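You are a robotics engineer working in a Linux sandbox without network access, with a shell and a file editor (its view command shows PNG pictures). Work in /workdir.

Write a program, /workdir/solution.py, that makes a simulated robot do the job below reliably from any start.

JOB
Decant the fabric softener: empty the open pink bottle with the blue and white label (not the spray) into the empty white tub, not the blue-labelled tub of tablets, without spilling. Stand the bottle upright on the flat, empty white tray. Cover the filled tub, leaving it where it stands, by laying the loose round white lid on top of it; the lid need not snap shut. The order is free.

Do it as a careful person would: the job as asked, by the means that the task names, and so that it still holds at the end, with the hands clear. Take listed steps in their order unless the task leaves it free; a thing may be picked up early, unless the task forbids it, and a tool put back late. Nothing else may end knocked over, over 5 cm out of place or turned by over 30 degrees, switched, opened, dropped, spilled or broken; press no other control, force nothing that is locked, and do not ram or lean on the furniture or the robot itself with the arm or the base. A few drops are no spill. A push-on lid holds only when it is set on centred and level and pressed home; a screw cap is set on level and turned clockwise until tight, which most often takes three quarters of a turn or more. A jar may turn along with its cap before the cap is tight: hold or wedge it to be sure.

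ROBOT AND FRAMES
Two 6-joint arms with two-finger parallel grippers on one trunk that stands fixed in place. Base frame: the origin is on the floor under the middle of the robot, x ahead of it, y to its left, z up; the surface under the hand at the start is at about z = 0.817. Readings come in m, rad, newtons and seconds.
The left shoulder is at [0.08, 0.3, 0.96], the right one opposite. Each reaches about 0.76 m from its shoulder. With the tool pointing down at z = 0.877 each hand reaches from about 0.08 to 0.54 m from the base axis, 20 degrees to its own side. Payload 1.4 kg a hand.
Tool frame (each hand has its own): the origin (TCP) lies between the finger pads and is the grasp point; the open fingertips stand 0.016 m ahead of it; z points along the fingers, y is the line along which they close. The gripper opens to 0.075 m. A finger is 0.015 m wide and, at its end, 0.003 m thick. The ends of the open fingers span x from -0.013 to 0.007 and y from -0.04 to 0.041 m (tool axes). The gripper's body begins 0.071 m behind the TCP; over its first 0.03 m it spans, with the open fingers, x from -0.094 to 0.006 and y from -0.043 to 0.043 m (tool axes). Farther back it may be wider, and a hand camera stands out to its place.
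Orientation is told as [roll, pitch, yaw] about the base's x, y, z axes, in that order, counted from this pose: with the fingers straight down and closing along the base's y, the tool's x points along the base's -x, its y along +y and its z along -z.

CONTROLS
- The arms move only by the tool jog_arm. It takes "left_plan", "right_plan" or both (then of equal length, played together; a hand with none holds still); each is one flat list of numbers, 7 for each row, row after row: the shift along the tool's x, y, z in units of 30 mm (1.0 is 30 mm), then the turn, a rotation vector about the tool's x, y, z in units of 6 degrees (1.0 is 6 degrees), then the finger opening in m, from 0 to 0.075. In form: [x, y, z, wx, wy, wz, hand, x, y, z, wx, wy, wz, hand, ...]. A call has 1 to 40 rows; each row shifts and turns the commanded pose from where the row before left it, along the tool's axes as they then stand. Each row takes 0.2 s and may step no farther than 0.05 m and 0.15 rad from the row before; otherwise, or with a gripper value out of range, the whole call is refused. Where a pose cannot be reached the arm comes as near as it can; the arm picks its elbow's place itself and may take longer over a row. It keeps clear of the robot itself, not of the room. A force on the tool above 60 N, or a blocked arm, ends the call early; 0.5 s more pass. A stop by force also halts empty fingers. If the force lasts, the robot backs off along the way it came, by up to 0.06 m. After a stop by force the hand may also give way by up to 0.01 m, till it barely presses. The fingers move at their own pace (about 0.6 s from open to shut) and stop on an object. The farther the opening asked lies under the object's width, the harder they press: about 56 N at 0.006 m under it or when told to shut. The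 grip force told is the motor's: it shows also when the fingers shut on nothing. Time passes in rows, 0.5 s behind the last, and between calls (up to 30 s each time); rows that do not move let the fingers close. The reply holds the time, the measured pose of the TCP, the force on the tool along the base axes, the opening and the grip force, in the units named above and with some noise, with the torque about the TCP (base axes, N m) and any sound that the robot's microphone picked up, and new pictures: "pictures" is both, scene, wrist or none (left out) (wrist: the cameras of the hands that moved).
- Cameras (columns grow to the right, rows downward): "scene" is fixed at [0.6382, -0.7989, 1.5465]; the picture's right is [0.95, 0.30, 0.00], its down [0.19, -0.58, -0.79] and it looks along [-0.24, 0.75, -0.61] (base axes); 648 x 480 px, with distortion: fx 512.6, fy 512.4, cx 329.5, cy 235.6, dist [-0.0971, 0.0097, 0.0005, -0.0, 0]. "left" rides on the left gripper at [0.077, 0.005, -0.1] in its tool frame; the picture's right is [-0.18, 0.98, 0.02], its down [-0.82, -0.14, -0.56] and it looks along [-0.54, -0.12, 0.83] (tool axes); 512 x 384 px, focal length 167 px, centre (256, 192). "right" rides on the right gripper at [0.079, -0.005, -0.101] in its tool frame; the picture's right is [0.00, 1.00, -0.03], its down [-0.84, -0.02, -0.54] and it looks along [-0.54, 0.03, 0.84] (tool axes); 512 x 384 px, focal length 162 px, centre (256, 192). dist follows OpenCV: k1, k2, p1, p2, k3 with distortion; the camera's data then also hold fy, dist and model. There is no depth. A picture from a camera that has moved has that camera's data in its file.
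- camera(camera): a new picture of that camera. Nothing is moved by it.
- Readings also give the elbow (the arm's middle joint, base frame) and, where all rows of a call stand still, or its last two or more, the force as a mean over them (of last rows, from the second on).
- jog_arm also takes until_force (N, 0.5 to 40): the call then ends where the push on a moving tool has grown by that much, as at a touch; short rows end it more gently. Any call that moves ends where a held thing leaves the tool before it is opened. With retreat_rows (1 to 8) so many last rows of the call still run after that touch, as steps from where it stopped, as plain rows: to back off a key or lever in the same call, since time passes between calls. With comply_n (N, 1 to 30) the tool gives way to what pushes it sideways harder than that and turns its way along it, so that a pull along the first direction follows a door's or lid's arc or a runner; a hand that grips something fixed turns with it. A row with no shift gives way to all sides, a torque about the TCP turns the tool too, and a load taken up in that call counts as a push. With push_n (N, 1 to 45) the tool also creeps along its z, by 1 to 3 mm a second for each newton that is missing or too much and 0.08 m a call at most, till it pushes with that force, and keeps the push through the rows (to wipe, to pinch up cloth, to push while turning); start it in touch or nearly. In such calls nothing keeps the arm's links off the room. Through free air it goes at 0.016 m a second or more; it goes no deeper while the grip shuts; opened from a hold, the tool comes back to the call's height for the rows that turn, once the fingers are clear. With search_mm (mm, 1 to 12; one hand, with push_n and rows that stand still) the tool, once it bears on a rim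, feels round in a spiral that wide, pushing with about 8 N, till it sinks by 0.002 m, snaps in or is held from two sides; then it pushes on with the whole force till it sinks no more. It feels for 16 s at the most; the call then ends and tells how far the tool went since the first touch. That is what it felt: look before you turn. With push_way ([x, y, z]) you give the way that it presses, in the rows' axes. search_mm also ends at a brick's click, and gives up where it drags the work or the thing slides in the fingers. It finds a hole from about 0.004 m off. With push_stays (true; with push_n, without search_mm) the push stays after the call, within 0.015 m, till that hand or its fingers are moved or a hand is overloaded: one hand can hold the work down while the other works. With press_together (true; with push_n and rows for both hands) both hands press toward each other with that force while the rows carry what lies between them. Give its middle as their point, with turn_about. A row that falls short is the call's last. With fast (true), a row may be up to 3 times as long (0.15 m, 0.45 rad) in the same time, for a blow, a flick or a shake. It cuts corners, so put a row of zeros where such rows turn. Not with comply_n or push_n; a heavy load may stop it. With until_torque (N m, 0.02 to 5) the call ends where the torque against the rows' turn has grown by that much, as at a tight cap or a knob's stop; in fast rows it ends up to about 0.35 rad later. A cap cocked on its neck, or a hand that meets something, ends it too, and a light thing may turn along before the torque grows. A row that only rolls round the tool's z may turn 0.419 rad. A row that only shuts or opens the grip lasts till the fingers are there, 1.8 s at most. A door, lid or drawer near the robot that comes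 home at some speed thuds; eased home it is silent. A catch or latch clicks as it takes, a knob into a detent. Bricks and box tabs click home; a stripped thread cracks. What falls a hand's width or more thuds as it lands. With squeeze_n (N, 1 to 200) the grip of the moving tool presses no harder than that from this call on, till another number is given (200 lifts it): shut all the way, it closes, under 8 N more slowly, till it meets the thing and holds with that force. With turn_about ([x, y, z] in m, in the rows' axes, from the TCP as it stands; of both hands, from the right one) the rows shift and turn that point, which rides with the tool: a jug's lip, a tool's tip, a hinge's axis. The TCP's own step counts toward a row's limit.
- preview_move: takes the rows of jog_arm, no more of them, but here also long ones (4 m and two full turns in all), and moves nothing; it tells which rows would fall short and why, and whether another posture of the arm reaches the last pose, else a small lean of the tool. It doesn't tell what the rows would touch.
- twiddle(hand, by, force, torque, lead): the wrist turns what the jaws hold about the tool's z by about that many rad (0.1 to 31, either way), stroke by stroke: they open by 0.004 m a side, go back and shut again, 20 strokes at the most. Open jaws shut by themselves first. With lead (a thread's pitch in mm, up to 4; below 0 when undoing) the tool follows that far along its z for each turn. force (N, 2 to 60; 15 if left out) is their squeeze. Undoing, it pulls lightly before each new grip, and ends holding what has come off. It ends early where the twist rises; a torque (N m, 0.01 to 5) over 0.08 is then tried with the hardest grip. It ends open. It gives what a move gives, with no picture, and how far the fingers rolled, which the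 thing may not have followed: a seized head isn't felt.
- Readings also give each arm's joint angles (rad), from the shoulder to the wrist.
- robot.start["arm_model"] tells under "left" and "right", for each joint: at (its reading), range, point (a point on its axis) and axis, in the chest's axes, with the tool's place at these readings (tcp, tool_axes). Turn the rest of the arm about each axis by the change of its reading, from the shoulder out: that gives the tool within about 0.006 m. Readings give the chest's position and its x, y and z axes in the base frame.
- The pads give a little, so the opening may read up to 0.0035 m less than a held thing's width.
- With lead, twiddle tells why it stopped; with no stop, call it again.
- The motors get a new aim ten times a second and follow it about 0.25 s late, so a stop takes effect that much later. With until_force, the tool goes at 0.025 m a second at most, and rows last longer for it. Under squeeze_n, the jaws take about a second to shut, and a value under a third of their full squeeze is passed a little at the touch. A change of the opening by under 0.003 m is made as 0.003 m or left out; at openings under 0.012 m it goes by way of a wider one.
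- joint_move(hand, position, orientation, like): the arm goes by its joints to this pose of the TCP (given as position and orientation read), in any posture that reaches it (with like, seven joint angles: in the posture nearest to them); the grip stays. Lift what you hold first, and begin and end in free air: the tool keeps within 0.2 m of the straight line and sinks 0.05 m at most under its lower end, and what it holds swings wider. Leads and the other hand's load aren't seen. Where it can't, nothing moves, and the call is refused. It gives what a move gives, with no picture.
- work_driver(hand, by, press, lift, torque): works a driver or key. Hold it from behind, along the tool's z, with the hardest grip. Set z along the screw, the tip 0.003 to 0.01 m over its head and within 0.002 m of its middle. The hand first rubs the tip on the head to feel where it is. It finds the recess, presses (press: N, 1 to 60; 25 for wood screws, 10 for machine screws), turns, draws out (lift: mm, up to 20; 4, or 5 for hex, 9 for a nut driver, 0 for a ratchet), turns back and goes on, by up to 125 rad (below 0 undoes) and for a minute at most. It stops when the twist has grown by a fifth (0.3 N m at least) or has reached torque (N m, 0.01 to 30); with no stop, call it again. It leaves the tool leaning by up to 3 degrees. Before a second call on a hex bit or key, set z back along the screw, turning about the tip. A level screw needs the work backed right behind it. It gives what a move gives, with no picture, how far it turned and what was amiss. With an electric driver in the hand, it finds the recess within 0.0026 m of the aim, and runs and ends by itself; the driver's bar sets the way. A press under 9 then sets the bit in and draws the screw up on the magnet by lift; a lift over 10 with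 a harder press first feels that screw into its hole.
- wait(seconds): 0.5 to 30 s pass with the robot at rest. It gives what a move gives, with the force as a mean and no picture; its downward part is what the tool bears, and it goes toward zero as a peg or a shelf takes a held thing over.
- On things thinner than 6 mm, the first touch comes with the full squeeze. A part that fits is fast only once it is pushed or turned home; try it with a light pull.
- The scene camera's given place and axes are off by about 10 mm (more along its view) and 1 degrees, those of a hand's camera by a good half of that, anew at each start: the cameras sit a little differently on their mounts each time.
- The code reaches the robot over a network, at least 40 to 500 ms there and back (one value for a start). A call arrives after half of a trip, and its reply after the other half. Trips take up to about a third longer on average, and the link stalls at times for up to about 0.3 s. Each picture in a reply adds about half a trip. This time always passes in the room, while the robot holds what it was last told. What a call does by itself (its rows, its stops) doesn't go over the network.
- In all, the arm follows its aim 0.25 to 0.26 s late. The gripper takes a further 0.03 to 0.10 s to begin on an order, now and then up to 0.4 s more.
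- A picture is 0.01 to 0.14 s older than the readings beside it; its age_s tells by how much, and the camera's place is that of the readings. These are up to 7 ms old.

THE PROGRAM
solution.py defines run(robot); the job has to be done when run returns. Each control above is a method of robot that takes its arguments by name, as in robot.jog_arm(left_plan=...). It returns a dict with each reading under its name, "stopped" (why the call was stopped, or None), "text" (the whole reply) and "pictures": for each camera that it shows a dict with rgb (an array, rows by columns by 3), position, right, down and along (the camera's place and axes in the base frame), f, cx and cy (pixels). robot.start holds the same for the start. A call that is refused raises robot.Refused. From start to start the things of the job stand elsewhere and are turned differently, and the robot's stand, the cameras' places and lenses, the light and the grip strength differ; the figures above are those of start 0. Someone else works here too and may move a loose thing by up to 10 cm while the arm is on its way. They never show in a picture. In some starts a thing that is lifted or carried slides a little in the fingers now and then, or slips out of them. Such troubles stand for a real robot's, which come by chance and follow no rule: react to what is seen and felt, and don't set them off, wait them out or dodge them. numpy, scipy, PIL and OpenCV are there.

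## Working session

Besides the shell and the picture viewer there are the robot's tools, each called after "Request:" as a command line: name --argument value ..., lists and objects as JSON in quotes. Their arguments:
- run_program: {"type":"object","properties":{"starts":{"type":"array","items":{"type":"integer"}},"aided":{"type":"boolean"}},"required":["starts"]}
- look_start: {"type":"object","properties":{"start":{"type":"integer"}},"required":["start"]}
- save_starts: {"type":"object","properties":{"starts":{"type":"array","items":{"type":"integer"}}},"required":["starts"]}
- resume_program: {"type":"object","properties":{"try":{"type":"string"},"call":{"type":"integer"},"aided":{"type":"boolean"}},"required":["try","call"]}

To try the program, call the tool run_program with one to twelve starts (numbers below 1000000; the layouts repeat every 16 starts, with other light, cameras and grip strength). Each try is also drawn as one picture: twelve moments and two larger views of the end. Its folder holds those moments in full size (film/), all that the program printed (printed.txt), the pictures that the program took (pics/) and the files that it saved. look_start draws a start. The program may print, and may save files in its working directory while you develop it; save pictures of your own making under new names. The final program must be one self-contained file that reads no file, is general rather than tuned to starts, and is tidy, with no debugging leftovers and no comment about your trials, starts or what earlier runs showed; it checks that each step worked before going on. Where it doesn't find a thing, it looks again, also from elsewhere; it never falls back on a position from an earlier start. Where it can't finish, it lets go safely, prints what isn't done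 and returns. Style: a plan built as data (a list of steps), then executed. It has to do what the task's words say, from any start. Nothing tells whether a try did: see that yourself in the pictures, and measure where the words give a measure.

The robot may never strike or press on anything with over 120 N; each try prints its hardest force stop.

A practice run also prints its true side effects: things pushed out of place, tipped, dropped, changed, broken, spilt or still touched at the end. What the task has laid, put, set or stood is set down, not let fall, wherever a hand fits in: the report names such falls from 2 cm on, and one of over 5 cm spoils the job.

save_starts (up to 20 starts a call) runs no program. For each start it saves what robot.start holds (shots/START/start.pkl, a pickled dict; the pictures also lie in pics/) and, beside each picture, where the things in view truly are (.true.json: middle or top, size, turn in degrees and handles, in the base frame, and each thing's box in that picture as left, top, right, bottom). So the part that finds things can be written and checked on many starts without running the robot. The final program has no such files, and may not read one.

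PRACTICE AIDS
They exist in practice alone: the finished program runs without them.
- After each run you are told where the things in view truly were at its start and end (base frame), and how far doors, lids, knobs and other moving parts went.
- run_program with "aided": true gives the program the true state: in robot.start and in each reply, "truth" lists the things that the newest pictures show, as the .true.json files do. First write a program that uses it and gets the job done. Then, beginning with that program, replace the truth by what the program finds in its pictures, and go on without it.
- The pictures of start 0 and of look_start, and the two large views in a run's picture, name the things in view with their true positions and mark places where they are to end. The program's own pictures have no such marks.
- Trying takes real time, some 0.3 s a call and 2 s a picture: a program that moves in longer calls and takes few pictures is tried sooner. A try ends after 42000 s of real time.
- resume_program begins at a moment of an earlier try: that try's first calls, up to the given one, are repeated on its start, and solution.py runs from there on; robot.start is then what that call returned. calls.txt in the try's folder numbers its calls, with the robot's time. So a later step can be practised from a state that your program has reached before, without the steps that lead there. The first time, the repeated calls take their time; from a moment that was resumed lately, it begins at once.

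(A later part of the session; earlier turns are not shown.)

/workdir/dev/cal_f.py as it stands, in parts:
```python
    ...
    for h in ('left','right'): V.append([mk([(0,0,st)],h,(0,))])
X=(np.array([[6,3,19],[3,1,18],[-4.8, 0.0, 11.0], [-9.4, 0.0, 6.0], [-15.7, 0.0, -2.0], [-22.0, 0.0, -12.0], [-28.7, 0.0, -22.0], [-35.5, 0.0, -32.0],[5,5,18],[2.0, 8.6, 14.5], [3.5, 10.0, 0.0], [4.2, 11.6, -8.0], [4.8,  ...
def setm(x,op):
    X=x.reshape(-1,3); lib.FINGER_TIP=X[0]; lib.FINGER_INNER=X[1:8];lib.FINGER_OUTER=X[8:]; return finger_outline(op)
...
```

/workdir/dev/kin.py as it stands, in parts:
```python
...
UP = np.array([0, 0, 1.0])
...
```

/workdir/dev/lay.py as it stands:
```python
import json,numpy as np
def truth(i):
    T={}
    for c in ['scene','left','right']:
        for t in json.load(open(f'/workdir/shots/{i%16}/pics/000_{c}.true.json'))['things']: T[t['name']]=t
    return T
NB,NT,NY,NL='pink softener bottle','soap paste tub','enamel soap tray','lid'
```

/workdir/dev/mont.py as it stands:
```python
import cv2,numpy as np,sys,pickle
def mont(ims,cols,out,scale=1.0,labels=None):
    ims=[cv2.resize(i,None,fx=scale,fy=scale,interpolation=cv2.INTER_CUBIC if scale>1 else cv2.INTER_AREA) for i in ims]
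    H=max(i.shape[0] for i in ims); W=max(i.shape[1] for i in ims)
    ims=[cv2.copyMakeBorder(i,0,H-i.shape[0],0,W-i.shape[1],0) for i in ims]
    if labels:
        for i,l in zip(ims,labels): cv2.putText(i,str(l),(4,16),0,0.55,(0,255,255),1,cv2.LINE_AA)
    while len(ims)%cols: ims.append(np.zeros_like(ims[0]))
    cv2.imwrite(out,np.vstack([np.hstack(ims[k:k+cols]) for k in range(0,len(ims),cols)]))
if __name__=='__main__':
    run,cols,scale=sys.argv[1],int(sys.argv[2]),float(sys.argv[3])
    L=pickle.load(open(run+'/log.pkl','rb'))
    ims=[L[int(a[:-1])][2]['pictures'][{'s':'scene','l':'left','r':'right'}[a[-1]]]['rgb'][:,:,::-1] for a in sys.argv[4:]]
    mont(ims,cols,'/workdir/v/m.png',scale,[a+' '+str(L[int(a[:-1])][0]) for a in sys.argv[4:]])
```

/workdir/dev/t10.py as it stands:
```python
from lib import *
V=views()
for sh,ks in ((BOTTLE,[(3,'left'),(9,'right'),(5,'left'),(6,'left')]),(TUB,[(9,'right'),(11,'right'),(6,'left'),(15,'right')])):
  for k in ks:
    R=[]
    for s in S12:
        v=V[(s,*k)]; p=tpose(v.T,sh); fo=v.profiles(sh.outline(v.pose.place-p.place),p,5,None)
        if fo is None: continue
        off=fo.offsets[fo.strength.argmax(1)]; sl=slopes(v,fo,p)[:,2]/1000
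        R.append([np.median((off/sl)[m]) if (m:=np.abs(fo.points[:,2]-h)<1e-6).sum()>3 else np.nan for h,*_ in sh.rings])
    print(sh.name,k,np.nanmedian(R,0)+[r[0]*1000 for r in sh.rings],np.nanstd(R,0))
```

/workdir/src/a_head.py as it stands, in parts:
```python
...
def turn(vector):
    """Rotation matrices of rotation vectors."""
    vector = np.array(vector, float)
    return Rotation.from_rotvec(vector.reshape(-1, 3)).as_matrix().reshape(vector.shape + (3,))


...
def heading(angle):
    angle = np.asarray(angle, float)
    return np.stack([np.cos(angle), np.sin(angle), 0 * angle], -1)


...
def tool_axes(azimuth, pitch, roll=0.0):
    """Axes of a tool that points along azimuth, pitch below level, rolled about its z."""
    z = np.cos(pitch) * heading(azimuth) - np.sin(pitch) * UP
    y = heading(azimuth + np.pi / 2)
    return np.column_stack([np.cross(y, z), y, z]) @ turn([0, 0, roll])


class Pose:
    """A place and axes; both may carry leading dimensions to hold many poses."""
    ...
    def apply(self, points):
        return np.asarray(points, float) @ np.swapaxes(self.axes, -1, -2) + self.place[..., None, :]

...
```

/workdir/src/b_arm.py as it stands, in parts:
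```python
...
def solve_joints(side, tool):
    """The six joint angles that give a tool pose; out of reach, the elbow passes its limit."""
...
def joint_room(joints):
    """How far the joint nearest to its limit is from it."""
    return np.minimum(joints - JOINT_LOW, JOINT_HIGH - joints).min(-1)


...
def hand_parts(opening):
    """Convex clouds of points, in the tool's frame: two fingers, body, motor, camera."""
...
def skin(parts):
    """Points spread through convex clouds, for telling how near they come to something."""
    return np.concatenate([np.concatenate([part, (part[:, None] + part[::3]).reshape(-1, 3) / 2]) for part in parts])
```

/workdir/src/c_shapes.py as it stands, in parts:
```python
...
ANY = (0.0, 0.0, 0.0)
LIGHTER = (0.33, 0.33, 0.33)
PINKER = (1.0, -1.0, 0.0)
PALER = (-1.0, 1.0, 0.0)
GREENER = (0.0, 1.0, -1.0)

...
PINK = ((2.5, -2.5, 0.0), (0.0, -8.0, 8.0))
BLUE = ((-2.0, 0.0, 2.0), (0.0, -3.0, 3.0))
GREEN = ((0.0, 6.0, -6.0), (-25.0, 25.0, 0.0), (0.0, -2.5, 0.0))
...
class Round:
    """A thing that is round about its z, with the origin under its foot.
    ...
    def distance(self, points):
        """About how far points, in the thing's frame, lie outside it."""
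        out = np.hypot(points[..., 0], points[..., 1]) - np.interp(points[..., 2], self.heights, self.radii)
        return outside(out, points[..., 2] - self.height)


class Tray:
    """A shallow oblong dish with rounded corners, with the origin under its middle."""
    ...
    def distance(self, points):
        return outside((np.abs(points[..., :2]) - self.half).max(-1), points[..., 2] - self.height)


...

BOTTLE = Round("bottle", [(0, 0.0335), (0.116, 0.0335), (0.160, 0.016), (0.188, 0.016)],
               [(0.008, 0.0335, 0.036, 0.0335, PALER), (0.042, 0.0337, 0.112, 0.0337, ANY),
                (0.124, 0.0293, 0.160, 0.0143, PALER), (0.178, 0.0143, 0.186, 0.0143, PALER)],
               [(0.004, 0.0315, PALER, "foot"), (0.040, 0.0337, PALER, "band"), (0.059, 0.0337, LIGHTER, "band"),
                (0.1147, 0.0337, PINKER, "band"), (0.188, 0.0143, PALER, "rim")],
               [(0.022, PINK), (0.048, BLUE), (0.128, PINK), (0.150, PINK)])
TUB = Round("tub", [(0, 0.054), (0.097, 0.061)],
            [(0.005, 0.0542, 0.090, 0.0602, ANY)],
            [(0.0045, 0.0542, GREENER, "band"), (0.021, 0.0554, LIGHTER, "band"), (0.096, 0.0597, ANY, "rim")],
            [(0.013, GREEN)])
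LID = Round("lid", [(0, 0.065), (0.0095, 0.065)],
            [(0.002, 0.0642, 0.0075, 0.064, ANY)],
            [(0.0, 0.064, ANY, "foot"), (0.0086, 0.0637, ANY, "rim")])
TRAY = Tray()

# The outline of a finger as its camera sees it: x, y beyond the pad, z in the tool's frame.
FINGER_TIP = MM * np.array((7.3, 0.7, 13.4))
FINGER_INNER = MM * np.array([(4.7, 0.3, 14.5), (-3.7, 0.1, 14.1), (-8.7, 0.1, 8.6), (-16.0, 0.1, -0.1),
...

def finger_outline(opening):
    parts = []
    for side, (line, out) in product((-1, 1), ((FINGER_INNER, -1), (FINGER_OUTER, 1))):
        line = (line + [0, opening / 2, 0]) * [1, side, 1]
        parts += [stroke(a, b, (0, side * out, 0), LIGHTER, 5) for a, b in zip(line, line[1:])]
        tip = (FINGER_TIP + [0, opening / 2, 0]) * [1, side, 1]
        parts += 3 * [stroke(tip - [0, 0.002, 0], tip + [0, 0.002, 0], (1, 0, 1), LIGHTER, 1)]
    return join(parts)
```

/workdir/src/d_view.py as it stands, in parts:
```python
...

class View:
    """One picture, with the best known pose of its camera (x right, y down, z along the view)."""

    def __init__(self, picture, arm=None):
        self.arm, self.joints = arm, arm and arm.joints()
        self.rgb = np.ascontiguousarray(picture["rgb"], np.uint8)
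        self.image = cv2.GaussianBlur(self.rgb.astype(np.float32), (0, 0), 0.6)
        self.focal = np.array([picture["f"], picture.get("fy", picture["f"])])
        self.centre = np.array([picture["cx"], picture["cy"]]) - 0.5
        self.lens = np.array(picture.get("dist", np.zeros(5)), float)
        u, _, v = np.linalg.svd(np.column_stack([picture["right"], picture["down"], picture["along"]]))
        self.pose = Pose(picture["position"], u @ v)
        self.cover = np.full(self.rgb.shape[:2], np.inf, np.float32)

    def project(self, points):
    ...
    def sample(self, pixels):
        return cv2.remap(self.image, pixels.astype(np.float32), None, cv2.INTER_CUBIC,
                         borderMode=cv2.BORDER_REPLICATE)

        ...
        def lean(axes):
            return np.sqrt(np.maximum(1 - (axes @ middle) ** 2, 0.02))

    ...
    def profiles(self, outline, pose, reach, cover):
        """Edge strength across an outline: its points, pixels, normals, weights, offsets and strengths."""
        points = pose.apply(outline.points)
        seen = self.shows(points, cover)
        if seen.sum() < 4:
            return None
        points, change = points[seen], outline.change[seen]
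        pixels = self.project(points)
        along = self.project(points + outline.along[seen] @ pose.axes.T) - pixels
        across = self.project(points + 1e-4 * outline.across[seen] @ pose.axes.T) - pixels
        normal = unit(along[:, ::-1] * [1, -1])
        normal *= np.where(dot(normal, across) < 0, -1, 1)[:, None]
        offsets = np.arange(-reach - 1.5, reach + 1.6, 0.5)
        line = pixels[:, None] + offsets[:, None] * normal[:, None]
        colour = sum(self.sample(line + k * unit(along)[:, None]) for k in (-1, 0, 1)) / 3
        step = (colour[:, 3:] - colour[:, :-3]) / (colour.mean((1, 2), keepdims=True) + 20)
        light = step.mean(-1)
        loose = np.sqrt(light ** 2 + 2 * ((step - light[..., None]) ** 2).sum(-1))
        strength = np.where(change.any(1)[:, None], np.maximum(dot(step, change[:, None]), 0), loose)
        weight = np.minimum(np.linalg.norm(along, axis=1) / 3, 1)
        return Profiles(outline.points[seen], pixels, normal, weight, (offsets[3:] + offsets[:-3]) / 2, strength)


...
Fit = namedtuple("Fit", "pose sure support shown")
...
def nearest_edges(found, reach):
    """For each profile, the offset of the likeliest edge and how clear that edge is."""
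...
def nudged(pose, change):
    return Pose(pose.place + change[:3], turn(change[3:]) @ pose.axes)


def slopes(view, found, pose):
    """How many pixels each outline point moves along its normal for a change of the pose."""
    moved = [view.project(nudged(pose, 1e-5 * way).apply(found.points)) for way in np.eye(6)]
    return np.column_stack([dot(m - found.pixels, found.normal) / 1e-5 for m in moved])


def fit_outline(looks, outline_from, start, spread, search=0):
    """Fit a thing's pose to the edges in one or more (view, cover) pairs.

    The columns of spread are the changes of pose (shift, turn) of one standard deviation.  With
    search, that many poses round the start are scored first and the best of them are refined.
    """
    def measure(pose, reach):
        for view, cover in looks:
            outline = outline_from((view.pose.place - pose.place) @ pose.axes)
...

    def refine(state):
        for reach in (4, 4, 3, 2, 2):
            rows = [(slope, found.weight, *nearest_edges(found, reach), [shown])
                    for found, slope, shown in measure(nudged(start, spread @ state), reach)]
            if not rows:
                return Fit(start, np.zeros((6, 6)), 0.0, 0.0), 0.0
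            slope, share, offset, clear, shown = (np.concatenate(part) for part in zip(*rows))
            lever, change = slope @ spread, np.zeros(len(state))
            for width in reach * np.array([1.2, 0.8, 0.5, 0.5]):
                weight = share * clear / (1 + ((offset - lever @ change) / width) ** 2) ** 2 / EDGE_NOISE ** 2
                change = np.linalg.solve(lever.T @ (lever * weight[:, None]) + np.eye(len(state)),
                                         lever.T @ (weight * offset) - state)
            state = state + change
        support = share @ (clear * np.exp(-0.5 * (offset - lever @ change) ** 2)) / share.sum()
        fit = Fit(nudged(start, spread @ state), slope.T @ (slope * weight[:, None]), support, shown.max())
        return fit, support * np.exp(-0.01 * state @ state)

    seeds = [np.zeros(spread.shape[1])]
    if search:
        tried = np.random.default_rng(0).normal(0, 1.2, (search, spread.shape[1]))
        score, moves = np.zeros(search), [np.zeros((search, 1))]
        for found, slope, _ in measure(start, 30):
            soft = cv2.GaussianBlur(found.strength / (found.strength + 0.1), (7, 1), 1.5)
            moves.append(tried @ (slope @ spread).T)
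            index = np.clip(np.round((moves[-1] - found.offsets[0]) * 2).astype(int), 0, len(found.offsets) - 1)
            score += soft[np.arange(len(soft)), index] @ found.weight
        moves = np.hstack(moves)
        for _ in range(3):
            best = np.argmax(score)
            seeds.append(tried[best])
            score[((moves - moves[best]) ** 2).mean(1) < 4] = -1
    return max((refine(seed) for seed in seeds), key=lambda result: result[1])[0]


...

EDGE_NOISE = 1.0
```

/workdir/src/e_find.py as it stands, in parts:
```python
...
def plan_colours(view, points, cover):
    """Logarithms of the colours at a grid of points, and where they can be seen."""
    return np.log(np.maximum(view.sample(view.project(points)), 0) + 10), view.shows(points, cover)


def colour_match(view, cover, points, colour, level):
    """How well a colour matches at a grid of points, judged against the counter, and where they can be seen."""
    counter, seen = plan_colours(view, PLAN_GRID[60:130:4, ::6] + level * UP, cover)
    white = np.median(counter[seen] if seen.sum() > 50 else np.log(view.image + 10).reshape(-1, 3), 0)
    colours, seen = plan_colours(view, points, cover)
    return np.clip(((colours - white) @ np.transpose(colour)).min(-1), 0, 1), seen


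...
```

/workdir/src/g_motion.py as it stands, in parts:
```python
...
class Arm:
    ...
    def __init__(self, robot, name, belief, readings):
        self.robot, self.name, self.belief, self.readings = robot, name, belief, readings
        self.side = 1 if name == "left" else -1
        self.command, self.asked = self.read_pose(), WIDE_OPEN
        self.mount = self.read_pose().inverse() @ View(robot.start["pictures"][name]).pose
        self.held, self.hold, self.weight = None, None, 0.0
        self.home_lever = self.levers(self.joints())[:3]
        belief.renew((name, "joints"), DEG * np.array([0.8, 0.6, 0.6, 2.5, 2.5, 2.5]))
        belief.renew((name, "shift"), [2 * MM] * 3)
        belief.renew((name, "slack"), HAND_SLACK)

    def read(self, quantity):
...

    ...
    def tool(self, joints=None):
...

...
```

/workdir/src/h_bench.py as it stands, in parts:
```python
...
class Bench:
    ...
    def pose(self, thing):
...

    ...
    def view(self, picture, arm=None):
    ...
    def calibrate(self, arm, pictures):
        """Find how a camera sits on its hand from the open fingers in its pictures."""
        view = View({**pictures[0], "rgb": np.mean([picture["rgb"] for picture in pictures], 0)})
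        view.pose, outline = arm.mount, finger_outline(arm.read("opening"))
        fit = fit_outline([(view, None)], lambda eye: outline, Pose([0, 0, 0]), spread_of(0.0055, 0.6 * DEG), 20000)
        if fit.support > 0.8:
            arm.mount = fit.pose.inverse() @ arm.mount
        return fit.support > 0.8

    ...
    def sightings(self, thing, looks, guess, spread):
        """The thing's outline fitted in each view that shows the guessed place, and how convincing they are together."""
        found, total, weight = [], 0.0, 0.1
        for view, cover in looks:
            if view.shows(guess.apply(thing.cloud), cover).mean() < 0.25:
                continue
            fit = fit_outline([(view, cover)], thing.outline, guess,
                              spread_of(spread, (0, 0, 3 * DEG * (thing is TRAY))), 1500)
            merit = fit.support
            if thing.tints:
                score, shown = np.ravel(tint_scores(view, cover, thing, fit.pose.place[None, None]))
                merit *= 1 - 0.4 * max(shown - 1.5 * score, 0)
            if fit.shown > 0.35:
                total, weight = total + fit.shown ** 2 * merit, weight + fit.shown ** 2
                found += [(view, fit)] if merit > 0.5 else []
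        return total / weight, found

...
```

```bash
cd /workdir && python3 - <<'E'
s=open('src/d_view.py').read()
s=s.replace("cv2.GaussianBlur(self.rgb.astype(np.float32), (0, 0), 0.6)","cv2.GaussianBlur((self.rgb.astype(np.float32) + 10) ** GAMMA, (0, 0), 0.6)")
s=s.replace("/ (colour.mean((1, 2), keepdims=True) + 20)","/ (colour.mean(1, keepdims=True) + 50 ** GAMMA) / GAMMA")
s=s.replace('''class View:''','''GAMMA = 2.2


class View:''').replace('''EDGE_NOISE = 1.0


''','').replace(' / EDGE_NOISE ** 2','')
open('src/d_view.py','w').write(s)
s=open('src/e_find.py').read()
s=s.replace("np.log(np.maximum(view.sample(view.project(points)), 0) + 10)","np.log(np.maximum(view.sample(view.project(points)), 100)) / GAMMA").replace("np.log(view.image + 10).reshape(-1, 3)","np.log(view.image).reshape(-1, 3) / GAMMA")
open('src/e_find.py','w').write(s)
E
cd dev; python3 t10.py 2>/dev/null
python3 - <<'E'
s=open('cal_f.py').read()
a=s.index('X=(np.array([[6'); b=s.index('def setm')
s=s[:a]+'X=np.vstack([FINGER_TIP,FINGER_INNER,FINGER_OUTER])\n'+s[b:]
open('cal_f.py','w').write(s)
E
python3 cal_f.py
```

```text
bottle (3, 'left') [  0.78  51.06  55.18 114.2  185.48] [1.26 6.17 1.97 0.9  2.43]
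bottle (9, 'right') [  1.49  49.9   53.81 114.25 183.77] [6.92 7.1  1.51 0.99 3.22]
bottle (5, 'left') [  2.75  38.64  56.52 114.41 188.35] [0.65 0.53 1.09 0.53 1.01]
bottle (6, 'left') [  2.79  38.48  56.92 114.21 187.67] [0.62 0.45 1.11 0.39 1.2 ]
tub (9, 'right') [ 5.3  24.36 99.01] [1.07 0.9  0.79]
tub (11, 'right') [ 6.02 24.73 98.56] [0.88 0.7  1.05]
tub (6, 'left') [ 6.24 24.73 98.88] [1.96 1.06 0.66]
tub (15, 'right') [ 6.53 23.77 98.79] [1.13 1.85 0.99]
[0.05 0.08 0.13 0.14 0.15] [ 0.    0.48 -0.01 -0.05 -0.   -0.06] [5.31 3.97 6.06 0.39 0.37 0.36]
[[6.2, 0.7, 14.8], [3.4, 0.1, 15.9], [-5.2, 0.1, 15.8], [-10.2, 0.0, 10.1], [-18.0, 0.0, 1.2], [-27.0, 0.6, -9.0], [-35.8, 1.2, -18.6], [-43.9, 1.8, -27.2], [5.9, 2.3, 15.3], [6.0, 3.0, 13.1], [6.1, 5.7, -2.8], [6.4, 7.2, -12.2], [6.7, 11.8, -24.0], [6.8, 16.3, -35.1], [6.9, 20.1, -44.2]]
[ 0.45  0.46  0.48  0.53  0.54  0.56  0.58  0.67  0.68  0.69  0.76 19.56] [0.53 0.92 0.93 0.95 0.95]
```

```bash
cd /workdir && python3 - <<'E'
s=open('src/d_view.py').read()
s=s.replace("colour.mean(1, keepdims=True)","colour.mean((1, 2), keepdims=True)")
open('src/d_view.py','w').write(s)
s=open('src/c_shapes.py').read()
a=s.index('FINGER_TIP ='); b=s.index('def finger_outline')
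s=s[:a]+'''FINGER_TIP = MM * np.array((6.2, 0.7, 14.8))
FINGER_INNER = MM * np.array([(3.4, 0.1, 15.9), (-5.2, 0.1, 15.8), (-10.2, 0.0, 10.1), (-18.0, 0.0, 1.2),
                              (-27.0, 0.6, -9.0), (-35.8, 1.2, -18.6), (-43.9, 1.8, -27.2)])
FINGER_OUTER = MM * np.array([(5.9, 2.3, 15.3), (6.0, 3.0, 13.1), (6.1, 5.7, -2.8), (6.4, 7.2, -12.2),
                              (6.7, 11.8, -24.0), (6.8, 16.3, -35.1), (6.9, 20.1, -44.2)])


'''+s[b:]
open('src/c_shapes.py','w').write(s)
E
cd dev; echo "    print(np.array(R).T[1].round(1))" >> t10.py; python3 t10.py 2>/dev/null
```

```text
bottle (3, 'left') [  3.15  37.83  55.18 113.82 182.06] [2.58 1.15 1.97 1.09 3.93]
[-0.7 -2.2 -3.1  0.8 -2.3 -0.8 -2.7 -3.1 -2.8 -1.1 -2.2 -0.8]
bottle (9, 'right') [  6.52  38.15  53.81 113.15 183.21] [7.13 1.01 1.51 2.07 3.76]
[-0.8 -1.4 -3.4 -2.3 -3.8 -0.9 -1.8 -1.9 -0.8 -1.  -2.4 -3.2]
bottle (5, 'left') [  4.33  38.8   56.52 114.35 189.16] [0.65 0.56 1.09 0.76 0.6 ]
[-2.3 -1.2 -1.9 -0.6 -1.2 -1.4 -1.1 -1.2 -1.8 -0.3 -0.9 -1.7]
bottle (6, 'left') [  3.1   38.62  56.92 113.76 188.37] [1.03 0.46 1.09 0.51 0.76]
[-1.9 -1.9 -1.9 -0.7 -0.6 -1.5 -0.9 -1.  -1.9 -1.  -1.3 -1.5]
tub (9, 'right') [20.87 24.36 98.97] [4.74 0.92 0.77]
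[4.3 3.2 3.5 2.7 1.5 3.9 2.7 3.6 4.8 3.8 2.6 2. ]
tub (11, 'right') [10.17 24.73 98.54] [2.02 0.7  1.05]
[2.8 2.8 3.1 4.2 3.5 4.6 2.8 4.4 4.5 3.5 4.6 3.9]
tub (6, 'left') [ 6.83 24.73 98.83] [2.59 1.06 0.63]
[2.3 3.8 2.  nan 4.1 2.8 5.1 2.7 2.4 4.7 4.8 3.7]
tub (15, 'right') [ 7.71 23.77 98.79] [1.6  1.85 1.04]
[-0.2  2.5  3.   1.2  5.4  5.3  2.7  5.7  5.9  2.6  2.8  2.3]
```

```bash
cd /workdir && python3 - <<'E'
s=open('src/d_view.py').read()
s=s.replace("cv2.GaussianBlur((self.rgb.astype(np.float32) + 10) ** GAMMA, (0, 0), 0.6)","cv2.GaussianBlur(self.rgb.astype(np.float32), (0, 0), 0.6)")
s=s.replace("/ (colour.mean((1, 2), keepdims=True) + 50 ** GAMMA) / GAMMA","/ (colour.mean((1, 2), keepdims=True) + 20)").replace("GAMMA = 2.2\n\n\n","")
a=s.index("    def refine(state):"); b=s.index("    seeds = [np.zeros")
s=s[:a]+'''    def refine(state):
        for reach in np.array([3, 3, 2, 1, 1]) + np.round(3 * blur) / 2:
            found, slope, shown = measure(nudged(start, spread @ state), reach)
            if not found:
                return Fit(start, np.zeros((6, 6)), 0.0, 0.0), 0.0
            offset, clear = nearest_edges(found, reach)
            lever, change = slope @ spread, np.zeros(len(state))
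            for width in reach * np.array([1.2, 0.8, 0.6, 0.6]):
                weight = found.weight * clear / (1 + ((offset - lever @ change) / width) ** 2) ** 2 / blur ** 2
                change = np.linalg.solve(lever.T @ (lever * weight[:, None]) + np.eye(len(state)),
                                         lever.T @ (weight * offset) - state)
            state = state + change
        support = np.average(clear * np.exp(-0.5 * ((offset - lever @ change) / blur) ** 2), weights=found.weight)
        fit = Fit(nudged(start, spread @ state), slope.T @ (slope * weight[:, None]), support, shown)
        return fit, support * np.exp(-0.01 * state @ state)

    blur = np.hypot(0.8, MM * view.focal[0] / max(np.linalg.norm(start.place - view.pose.place), 0.1))
    seeds, (found, slope, _) = [np.zeros(spread.shape[1])], measure(start, 30)
    if search and found:
        tried = np.random.default_rng(0).normal(0, 1.2, (search, spread.shape[1]))
        soft = cv2.GaussianBlur(found.strength / (found.strength + 0.1), (7, 1), 1.5)
        moves = tried @ (slope @ spread).T
        index = np.clip(np.round((moves - found.offsets[0]) * 2).astype(int), 0, len(found.offsets) - 1)
        score = soft[np.arange(len(soft)), index] @ found.weight
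        for _ in range(3):
            best = np.argmax(score)
            seeds.append(tried[best])
            score[((moves - moves[best]) ** 2).mean(1) < 4] = -1
'''+s[s.index("    return max((refine(seed)"):]
a=s.index("def fit_outline"); b=s.index("    def refine(state):")
s=s[:a]+'''def fit_outline(view, cover, outline_from, start, spread, search=0):
    """Fit a thing's pose to the edges in a view.

    The columns of spread are the changes of pose (shift, turn) of one standard deviation.  With
    search, that many poses round the start are scored first and the best of them are refined.
    """
    def measure(pose, reach):
        outline = outline_from((view.pose.place - pose.place) @ pose.axes)
        found = view.profiles(outline, pose, reach, cover)
        return (found, slopes(view, found, pose), len(found.points) / len(outline.points)) if found else (None, None, 0)

'''+s[b:]
open('src/d_view.py','w').write(s)
s=open('src/e_find.py').read()
s=s.replace("np.log(np.maximum(view.sample(view.project(points)), 100)) / GAMMA","np.log(np.maximum(view.sample(view.project(points)), 0) + 10)").replace("np.log(view.image).reshape(-1, 3) / GAMMA","np.log(view.image + 10).reshape(-1, 3)")
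open('src/e_find.py','w').write(s)
s=open('src/c_shapes.py').read()
a=s.index('BOTTLE = Round'); b=s.index('TRAY = Tray()')
s=s[:a]+'''BOTTLE = Round("bottle", [(0, 0.0335), (0.116, 0.0335), (0.160, 0.016), (0.188, 0.016)],
               [(0.008, 0.0335, 0.036, 0.0335, PALER), (0.042, 0.034, 0.112, 0.034, ANY),
                (0.124, 0.0295, 0.160, 0.0147, PALER), (0.178, 0.0143, 0.186, 0.0143, PALER)],
               [(0.003, 0.0318, PALER, "foot"), (0.039, 0.034, PALER, "band"), (0.0567, 0.034, LIGHTER, "band"),
                (0.1144, 0.034, PINKER, "band"), (0.188, 0.0143, PALER, "rim")],
               [(0.022, PINK), (0.048, BLUE), (0.128, PINK), (0.150, PINK)])
TUB = Round("tub", [(0, 0.054), (0.097, 0.061)],
            [(0.005, 0.054, 0.090, 0.060, ANY)],
            [(0.0062, 0.054, GREENER, "band"), (0.0235, 0.0553, LIGHTER, "band"), (0.0975, 0.0594, ANY, "rim")],
            [(0.015, GREEN)])
LID = Round("lid", [(0, 0.065), (0.009, 0.065)],
            [(0.002, 0.064, 0.007, 0.064, ANY)],
            [(0.0, 0.0638, ANY, "foot"), (0.0083, 0.0635, ANY, "rim")])
'''+s[b:]
s=s.replace("GREENER = (0.0, 1.0, -1.0)","GREENER = (-0.2, 0.6, -1.0)")
open('src/c_shapes.py','w').write(s)
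s=open('src/h_bench.py').read()
s=s.replace("fit_outline([(view, None)],","fit_outline(view, None,").replace("fit_outline([(view, cover)],","fit_outline(view, cover,")
open('src/h_bench.py','w').write(s)
E
sed -i 's/\[2 \* MM\] \* 3/[2.5 * MM] * 3/' src/g_motion.py; cd dev; python3 t9.py | cut -c1-170 | awk 'NR%2==0 || NR<6'
```

```text
1 psi -0.4 bot 0.72/0.72 2,2,3 | tub 0.75/0.75 -0,4,3 | lid 0.78/0.46 2,3,3 | tra 0.90/0.89 2,1,2 inset 36.3 t 5
      bot 0.69/0.00 2,2,2 | bot 0.65/0.00 2,2,1 | lid 0.71/0.00 2,1,0 39.0 | lid 0.77/0.00 2,0,0 | lid 0.66/0.00 2,0,-0 | tub 0.66/0.00 1,3,-0
2 psi -0.2 bot 0.71/0.71 2,2,0 | tub 0.77/0.27 2,1,1 | lid 0.78/0.78 4,2,1 | tra 0.90/0.89 4,0,-1 inset 35.0 t 4
      bot 0.67/0.00 2,0,0 | bot 0.64/0.00 2,0,0 | lid 0.73/0.00 3,-0,-2 39.0 | lid 0.72/0.00 3,-0,-2 | lid 0.70/0.00 3,-0,-2 | tub 0.70/0.00 3,0,-2
3 psi 0.1 bot 0.61/0.61 1,3,-1 | tub 0.73/0.73 1,1,0 | lid 0.73/0.37 3,1,0 | tra 0.86/0.89 2,1,-1 inset 36.3 t 4
      bot 0.64/0.00 2,1,-0 | bot 0.56/0.57 2,1,-0 | lid 0.70/0.00 2,1,-0 40.3 | lid 0.61/0.00 3,1,0 | lid 0.69/0.00 3,1,-0 | tub 0.60/0.60 3,2,-1
      bot 0.63/0.00 3,-2,-0 | bot 0.60/0.62 3,-2,-0 | lid 0.74/0.00 2,0,-0 39.1 | lid 0.70/0.00 2,-0,-0 | lid 0.74/0.00 2,-0,-0 | tub 0.61/0.33 2,-0,-1
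      bot 0.71/0.00 2,-0,2 | bot 0.68/0.00 3,-0,2 | lid 0.73/0.00 2,-1,1 39.2 | lid 0.61/0.00 3,-1,1 | lid 0.61/0.00 3,-1,1 | tub 0.59/0.59 2,1,1
      bot 0.72/0.00 0,-1,2 | bot 0.66/0.00 1,-1,2 | lid 0.81/0.00 0,2,1 38.0 | lid 0.66/0.00 1,1,1 | lid 0.74/0.00 1,1,0 | tub 0.63/0.00 2,1,-0
      bot 0.73/0.00 2,-1,2 | bot 0.71/0.00 2,-1,2 | lid 0.79/0.00 -0,-1,2 38.3 | lid 0.78/0.00 -0,-1,1 | lid 0.70/0.00 -1,-2,1 | tub 0.62/0.00 1,-1,1
      bot 0.67/0.00 4,-0,-1 | bot 0.64/0.00 4,-0,-0 | lid 0.67/0.00 4,-1,-1 38.8 | lid 0.74/0.00 3,-1,-1 | lid 0.77/0.00 2,-1,-1 | tub 0.67/0.00 3,1,-1
      bot 0.69/0.00 4,2,-0 | bot 0.66/0.00 4,2,-0 | lid 0.70/0.00 5,-1,-1 38.7 | lid 0.74/0.00 4,-1,-1 | lid 0.77/0.00 3,-1,-1 | tub 0.65/0.00 4,0,-0
      bot 0.65/0.00 4,-0,1 | bot 0.62/0.60 4,-0,0 | lid 0.64/0.00 1,-2,-1 38.8 | lid 0.55/0.00 1,-2,-1 | lid 0.76/0.00 1,-2,-1 | tub 0.58/0.19 3,-0,-1
      bot 0.61/0.60 0,0,1 | bot 0.57/0.57 1,-0,1 | lid 0.75/0.00 1,1,0 38.1 | lid 0.55/0.00 1,0,0 | lid 0.66/0.00 2,0,-0 | tub 0.57/0.29 1,1,-0
      bot 0.65/0.00 3,-0,-2 | bot 0.64/0.00 3,-0,-1 | lid 0.68/0.00 2,-2,-2 38.8 | lid 0.75/0.00 1,-0,-2 | lid 0.75/0.00 0,-1,-3 | tub 0.63/0.10 1,-0,-2
```

```bash
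cd /workdir/dev; cat > t11.py <<'E'
from lib import *
def pour(tub,way,spin,tilt,rise=0):
    way,spin,tilt=np.broadcast_arrays(way,spin,tilt)
    d=heading(way); lean=turn(np.cross(UP,d)*tilt[...,None])
    up=np.interp(tilt/DEG,[0,45,60,75,90,130],[.16,.105,.072,.048,.036,.04])+rise; back=np.interp(tilt/DEG,[0,45,90,130],[.11,.018,.02,.008])
    lip=tub+(TUB.height+up)[...,None]*UP-back[...,None]*d
    return Pose(lip-(lean@(0.014*d+0.188*UP)[...,None])[...,0],lean@turn((way+spin)[...,None]*UP))
W,G,Tt=np.meshgrid(np.arange(-180,180,10)*DEG,np.arange(-180,180,10)*DEG,np.array([0,45,60,75,90,105,115,120,125,130])*DEG,indexing='ij')
sk=skin(hand_parts(0.066)); print(len(sk))
for dist in (0.5,0.57,0.62,0.66,0.69,0.72,0.75):
  for phi,h in ((5,.11),(12,.10),(20,.10),(28,.1),(20,.085)):
    tub=np.array([0.06+dist,0.3,0.817]); tool=pour(tub,W,G,Tt)@Pose(h*UP,tool_axes(0,phi*DEG)); rm=np.minimum.accumulate(joint_room(solve_joints(1,tool)),-1)
    txt=''
    for k in (6,7,9):
        m=rm[...,k].copy(); idx=np.argwhere(m>-0.1); cl=np.zeros(m.shape)
        for i,j in idx: cl[i,j]=TUB.distance(tool[i,j,:k+1].apply(sk)-tub).min()
        m[cl<0.008]=-1; m[W[...,0]>0]=-1; i,j=np.unravel_index(m.argmax(),m.shape); txt+=' | %3d: %5.2f b%4.0f g%4.0f cl%3.0f n%3d'%(round(Tt[0,0,k]/DEG),m[i,j],W[i,j,0]/DEG,G[i,j,0]/DEG,cl[i,j]*1000,(m>0.04).sum())
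    print(dist,'%2d'%phi,'%.3f'%h,txt)
E
python3 t11.py
```

```text
2128
0.5  5 0.110  | 115:  0.49 b -70 g  50 cl 18 n 32 | 120:  0.48 b -70 g  50 cl 18 n 25 | 130:  0.38 b -70 g  50 cl 18 n 14
0.5 12 0.100  | 115:  0.48 b -70 g  50 cl 22 n 29 | 120:  0.41 b -70 g  50 cl 22 n 21 | 130:  0.27 b -70 g  40 cl 25 n 11
0.5 20 0.100  | 115:  0.36 b -70 g  40 cl 27 n 20 | 120:  0.29 b -70 g  40 cl 27 n 16 | 130:  0.23 b -80 g  40 cl 27 n  5
0.5 28 0.100  | 115:  0.32 b -80 g  50 cl 19 n 13 | 120:  0.24 b -80 g  30 cl 30 n  8 | 130:  0.09 b -80 g  40 cl 21 n  2
0.5 20 0.085  | 115:  0.37 b -70 g  40 cl 23 n 21 | 120:  0.30 b -70 g  40 cl 23 n 16 | 130:  0.24 b -80 g  40 cl 23 n  7
0.57  5 0.110  | 115:  0.50 b -70 g  50 cl 18 n 28 | 120:  0.45 b -70 g  50 cl 18 n 21 | 130:  0.36 b -70 g  40 cl 21 n 11
0.57 12 0.100  | 115:  0.50 b -70 g  50 cl 22 n 26 | 120:  0.43 b -70 g  50 cl 22 n 18 | 130:  0.30 b -70 g  50 cl 22 n 11
0.57 20 0.100  | 115:  0.37 b -70 g  40 cl 27 n 16 | 120:  0.32 b -80 g  40 cl 27 n 12 | 130:  0.23 b -80 g  40 cl 27 n  6
0.57 28 0.100  | 115:  0.33 b -80 g  40 cl 25 n 11 | 120:  0.25 b -80 g  40 cl 24 n  7 | 130:  0.11 b -80 g  40 cl 21 n  2
0.57 20 0.085  | 115:  0.38 b -70 g  40 cl 23 n 16 | 120:  0.32 b -80 g  40 cl 23 n 11 | 130:  0.20 b -80 g  30 cl 28 n  6
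0.62  5 0.110  | 115:  0.49 b -70 g  50 cl 18 n 23 | 120:  0.44 b -70 g  50 cl 18 n 18 | 130:  0.31 b -70 g  50 cl 18 n 10
0.62 12 0.100  | 115:  0.49 b -70 g  50 cl 22 n 20 | 120:  0.43 b -70 g  50 cl 22 n 12 | 130:  0.28 b -70 g  50 cl 22 n  6
0.62 20 0.100  | 115:  0.36 b -70 g  50 cl 23 n 11 | 120:  0.29 b -80 g  40 cl 27 n  8 | 130:  0.20 b -80 g  40 cl 27 n  3
0.62 28 0.100  | 115:  0.27 b -80 g  50 cl 19 n  5 | 120:  0.16 b -80 g  50 cl 17 n  3 | 130:  0.03 b -70 g  50 cl 16 n  0
0.62 20 0.085  | 115:  0.37 b -70 g  50 cl 20 n 13 | 120:  0.34 b -80 g  40 cl 23 n  7 | 130:  0.18 b -70 g  50 cl 20 n  3
0.66  5 0.110  | 115:  0.45 b -60 g  60 cl 16 n 18 | 120:  0.38 b -60 g  60 cl 16 n 13 | 130:  0.23 b -60 g  60 cl 16 n  5
0.66 12 0.100  | 115:  0.34 b -60 g  60 cl 21 n 15 | 120:  0.28 b -60 g  60 cl 21 n  7 | 130:  0.18 b -60 g  60 cl 21 n  3
0.66 20 0.100  | 115:  0.32 b -70 g  60 cl 19 n  7 | 120:  0.20 b -70 g  60 cl 19 n  4 | 130: -0.03 b -80 g  50 cl 23 n  0
0.66 28 0.100  | 115:  0.23 b -70 g  60 cl 13 n  2 | 120:  0.13 b -70 g  60 cl 12 n  1 | 130: -1.00 b-180 g-180 cl  0 n  0
0.66 20 0.085  | 115:  0.30 b -70 g  60 cl 18 n  9 | 120:  0.19 b -70 g  60 cl 18 n  5 | 130:  0.08 b -60 g  60 cl 18 n  1
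0.69  5 0.110  | 115:  0.34 b -70 g  60 cl 16 n 14 | 120:  0.27 b -70 g  60 cl 16 n  8 | 130:  0.10 b -70 g  60 cl 16 n  2
0.69 12 0.100  | 115:  0.30 b -60 g  70 cl 17 n 11 | 120:  0.21 b -70 g  60 cl 21 n  4 | 130:  0.03 b -70 g  60 cl 21 n  0
0.69 20 0.100  | 115:  0.18 b -60 g  70 cl 14 n  4 | 120:  0.11 b -60 g  70 cl 14 n  2 | 130: -1.00 b-180 g-180 cl  0 n  0
0.69 28 0.100  | 115: -1.00 b-180 g-180 cl  0 n  0 | 120: -1.00 b-180 g-180 cl  0 n  0 | 130: -1.00 b-180 g-180 cl  0 n  0
0.69 20 0.085  | 115:  0.25 b -60 g  70 cl 18 n  5 | 120:  0.10 b -60 g  70 cl 18 n  3 | 130: -0.08 b -70 g  60 cl 18 n  0
0.72  5 0.110  | 115:  0.22 b -70 g  70 cl 15 n  8 | 120:  0.13 b -70 g  70 cl 15 n  4 | 130: -0.06 b -70 g  70 cl 15 n  0
0.72 12 0.100  | 115:  0.19 b -70 g  70 cl 17 n  6 | 120:  0.09 b -70 g  70 cl 17 n  1 | 130: -1.00 b-180 g-180 cl  0 n  0
0.72 20 0.100  | 115: -1.00 b-180 g-180 cl  0 n  0 | 120: -1.00 b-180 g-180 cl  0 n  0 | 130: -1.00 b-180 g-180 cl  0 n  0
0.72 28 0.100  | 115: -1.00 b-180 g-180 cl  0 n  0 | 120: -1.00 b-180 g-180 cl  0 n  0 | 130: -1.00 b-180 g-180 cl  0 n  0
0.72 20 0.085  | 115:  0.07 b -80 g  70 cl 18 n  1 | 120: -0.03 b -80 g  70 cl 18 n  0 | 130: -1.00 b-180 g-180 cl  0 n  0
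0.75  5 0.110  | 115:  0.11 b -70 g  80 cl 11 n  2 | 120:  0.02 b -70 g  80 cl 11 n  0 | 130: -1.00 b-180 g-180 cl  0 n  0
0.75 12 0.100  | 115:  0.06 b -80 g  80 cl 12 n  1 | 120: -0.04 b -80 g  80 cl 12 n  0 | 130: -1.00 b-180 g-180 cl  0 n  0
0.75 20 0.100  | 115: -1.00 b-180 g-180 cl  0 n  0 | 120: -1.00 b-180 g-180 cl  0 n  0 | 130: -1.00 b-180 g-180 cl  0 n  0
0.75 28 0.100  | 115: -1.00 b-180 g-180 cl  0 n  0 | 120: -1.00 b-180 g-180 cl  0 n  0 | 130: -1.00 b-180 g-180 cl  0 n  0
0.75 20 0.085  | 115: -1.00 b-180 g-180 cl  0 n  0 | 120: -1.00 b-180 g-180 cl  0 n  0 | 130: -1.00 b-180 g-180 cl  0 n  0
```

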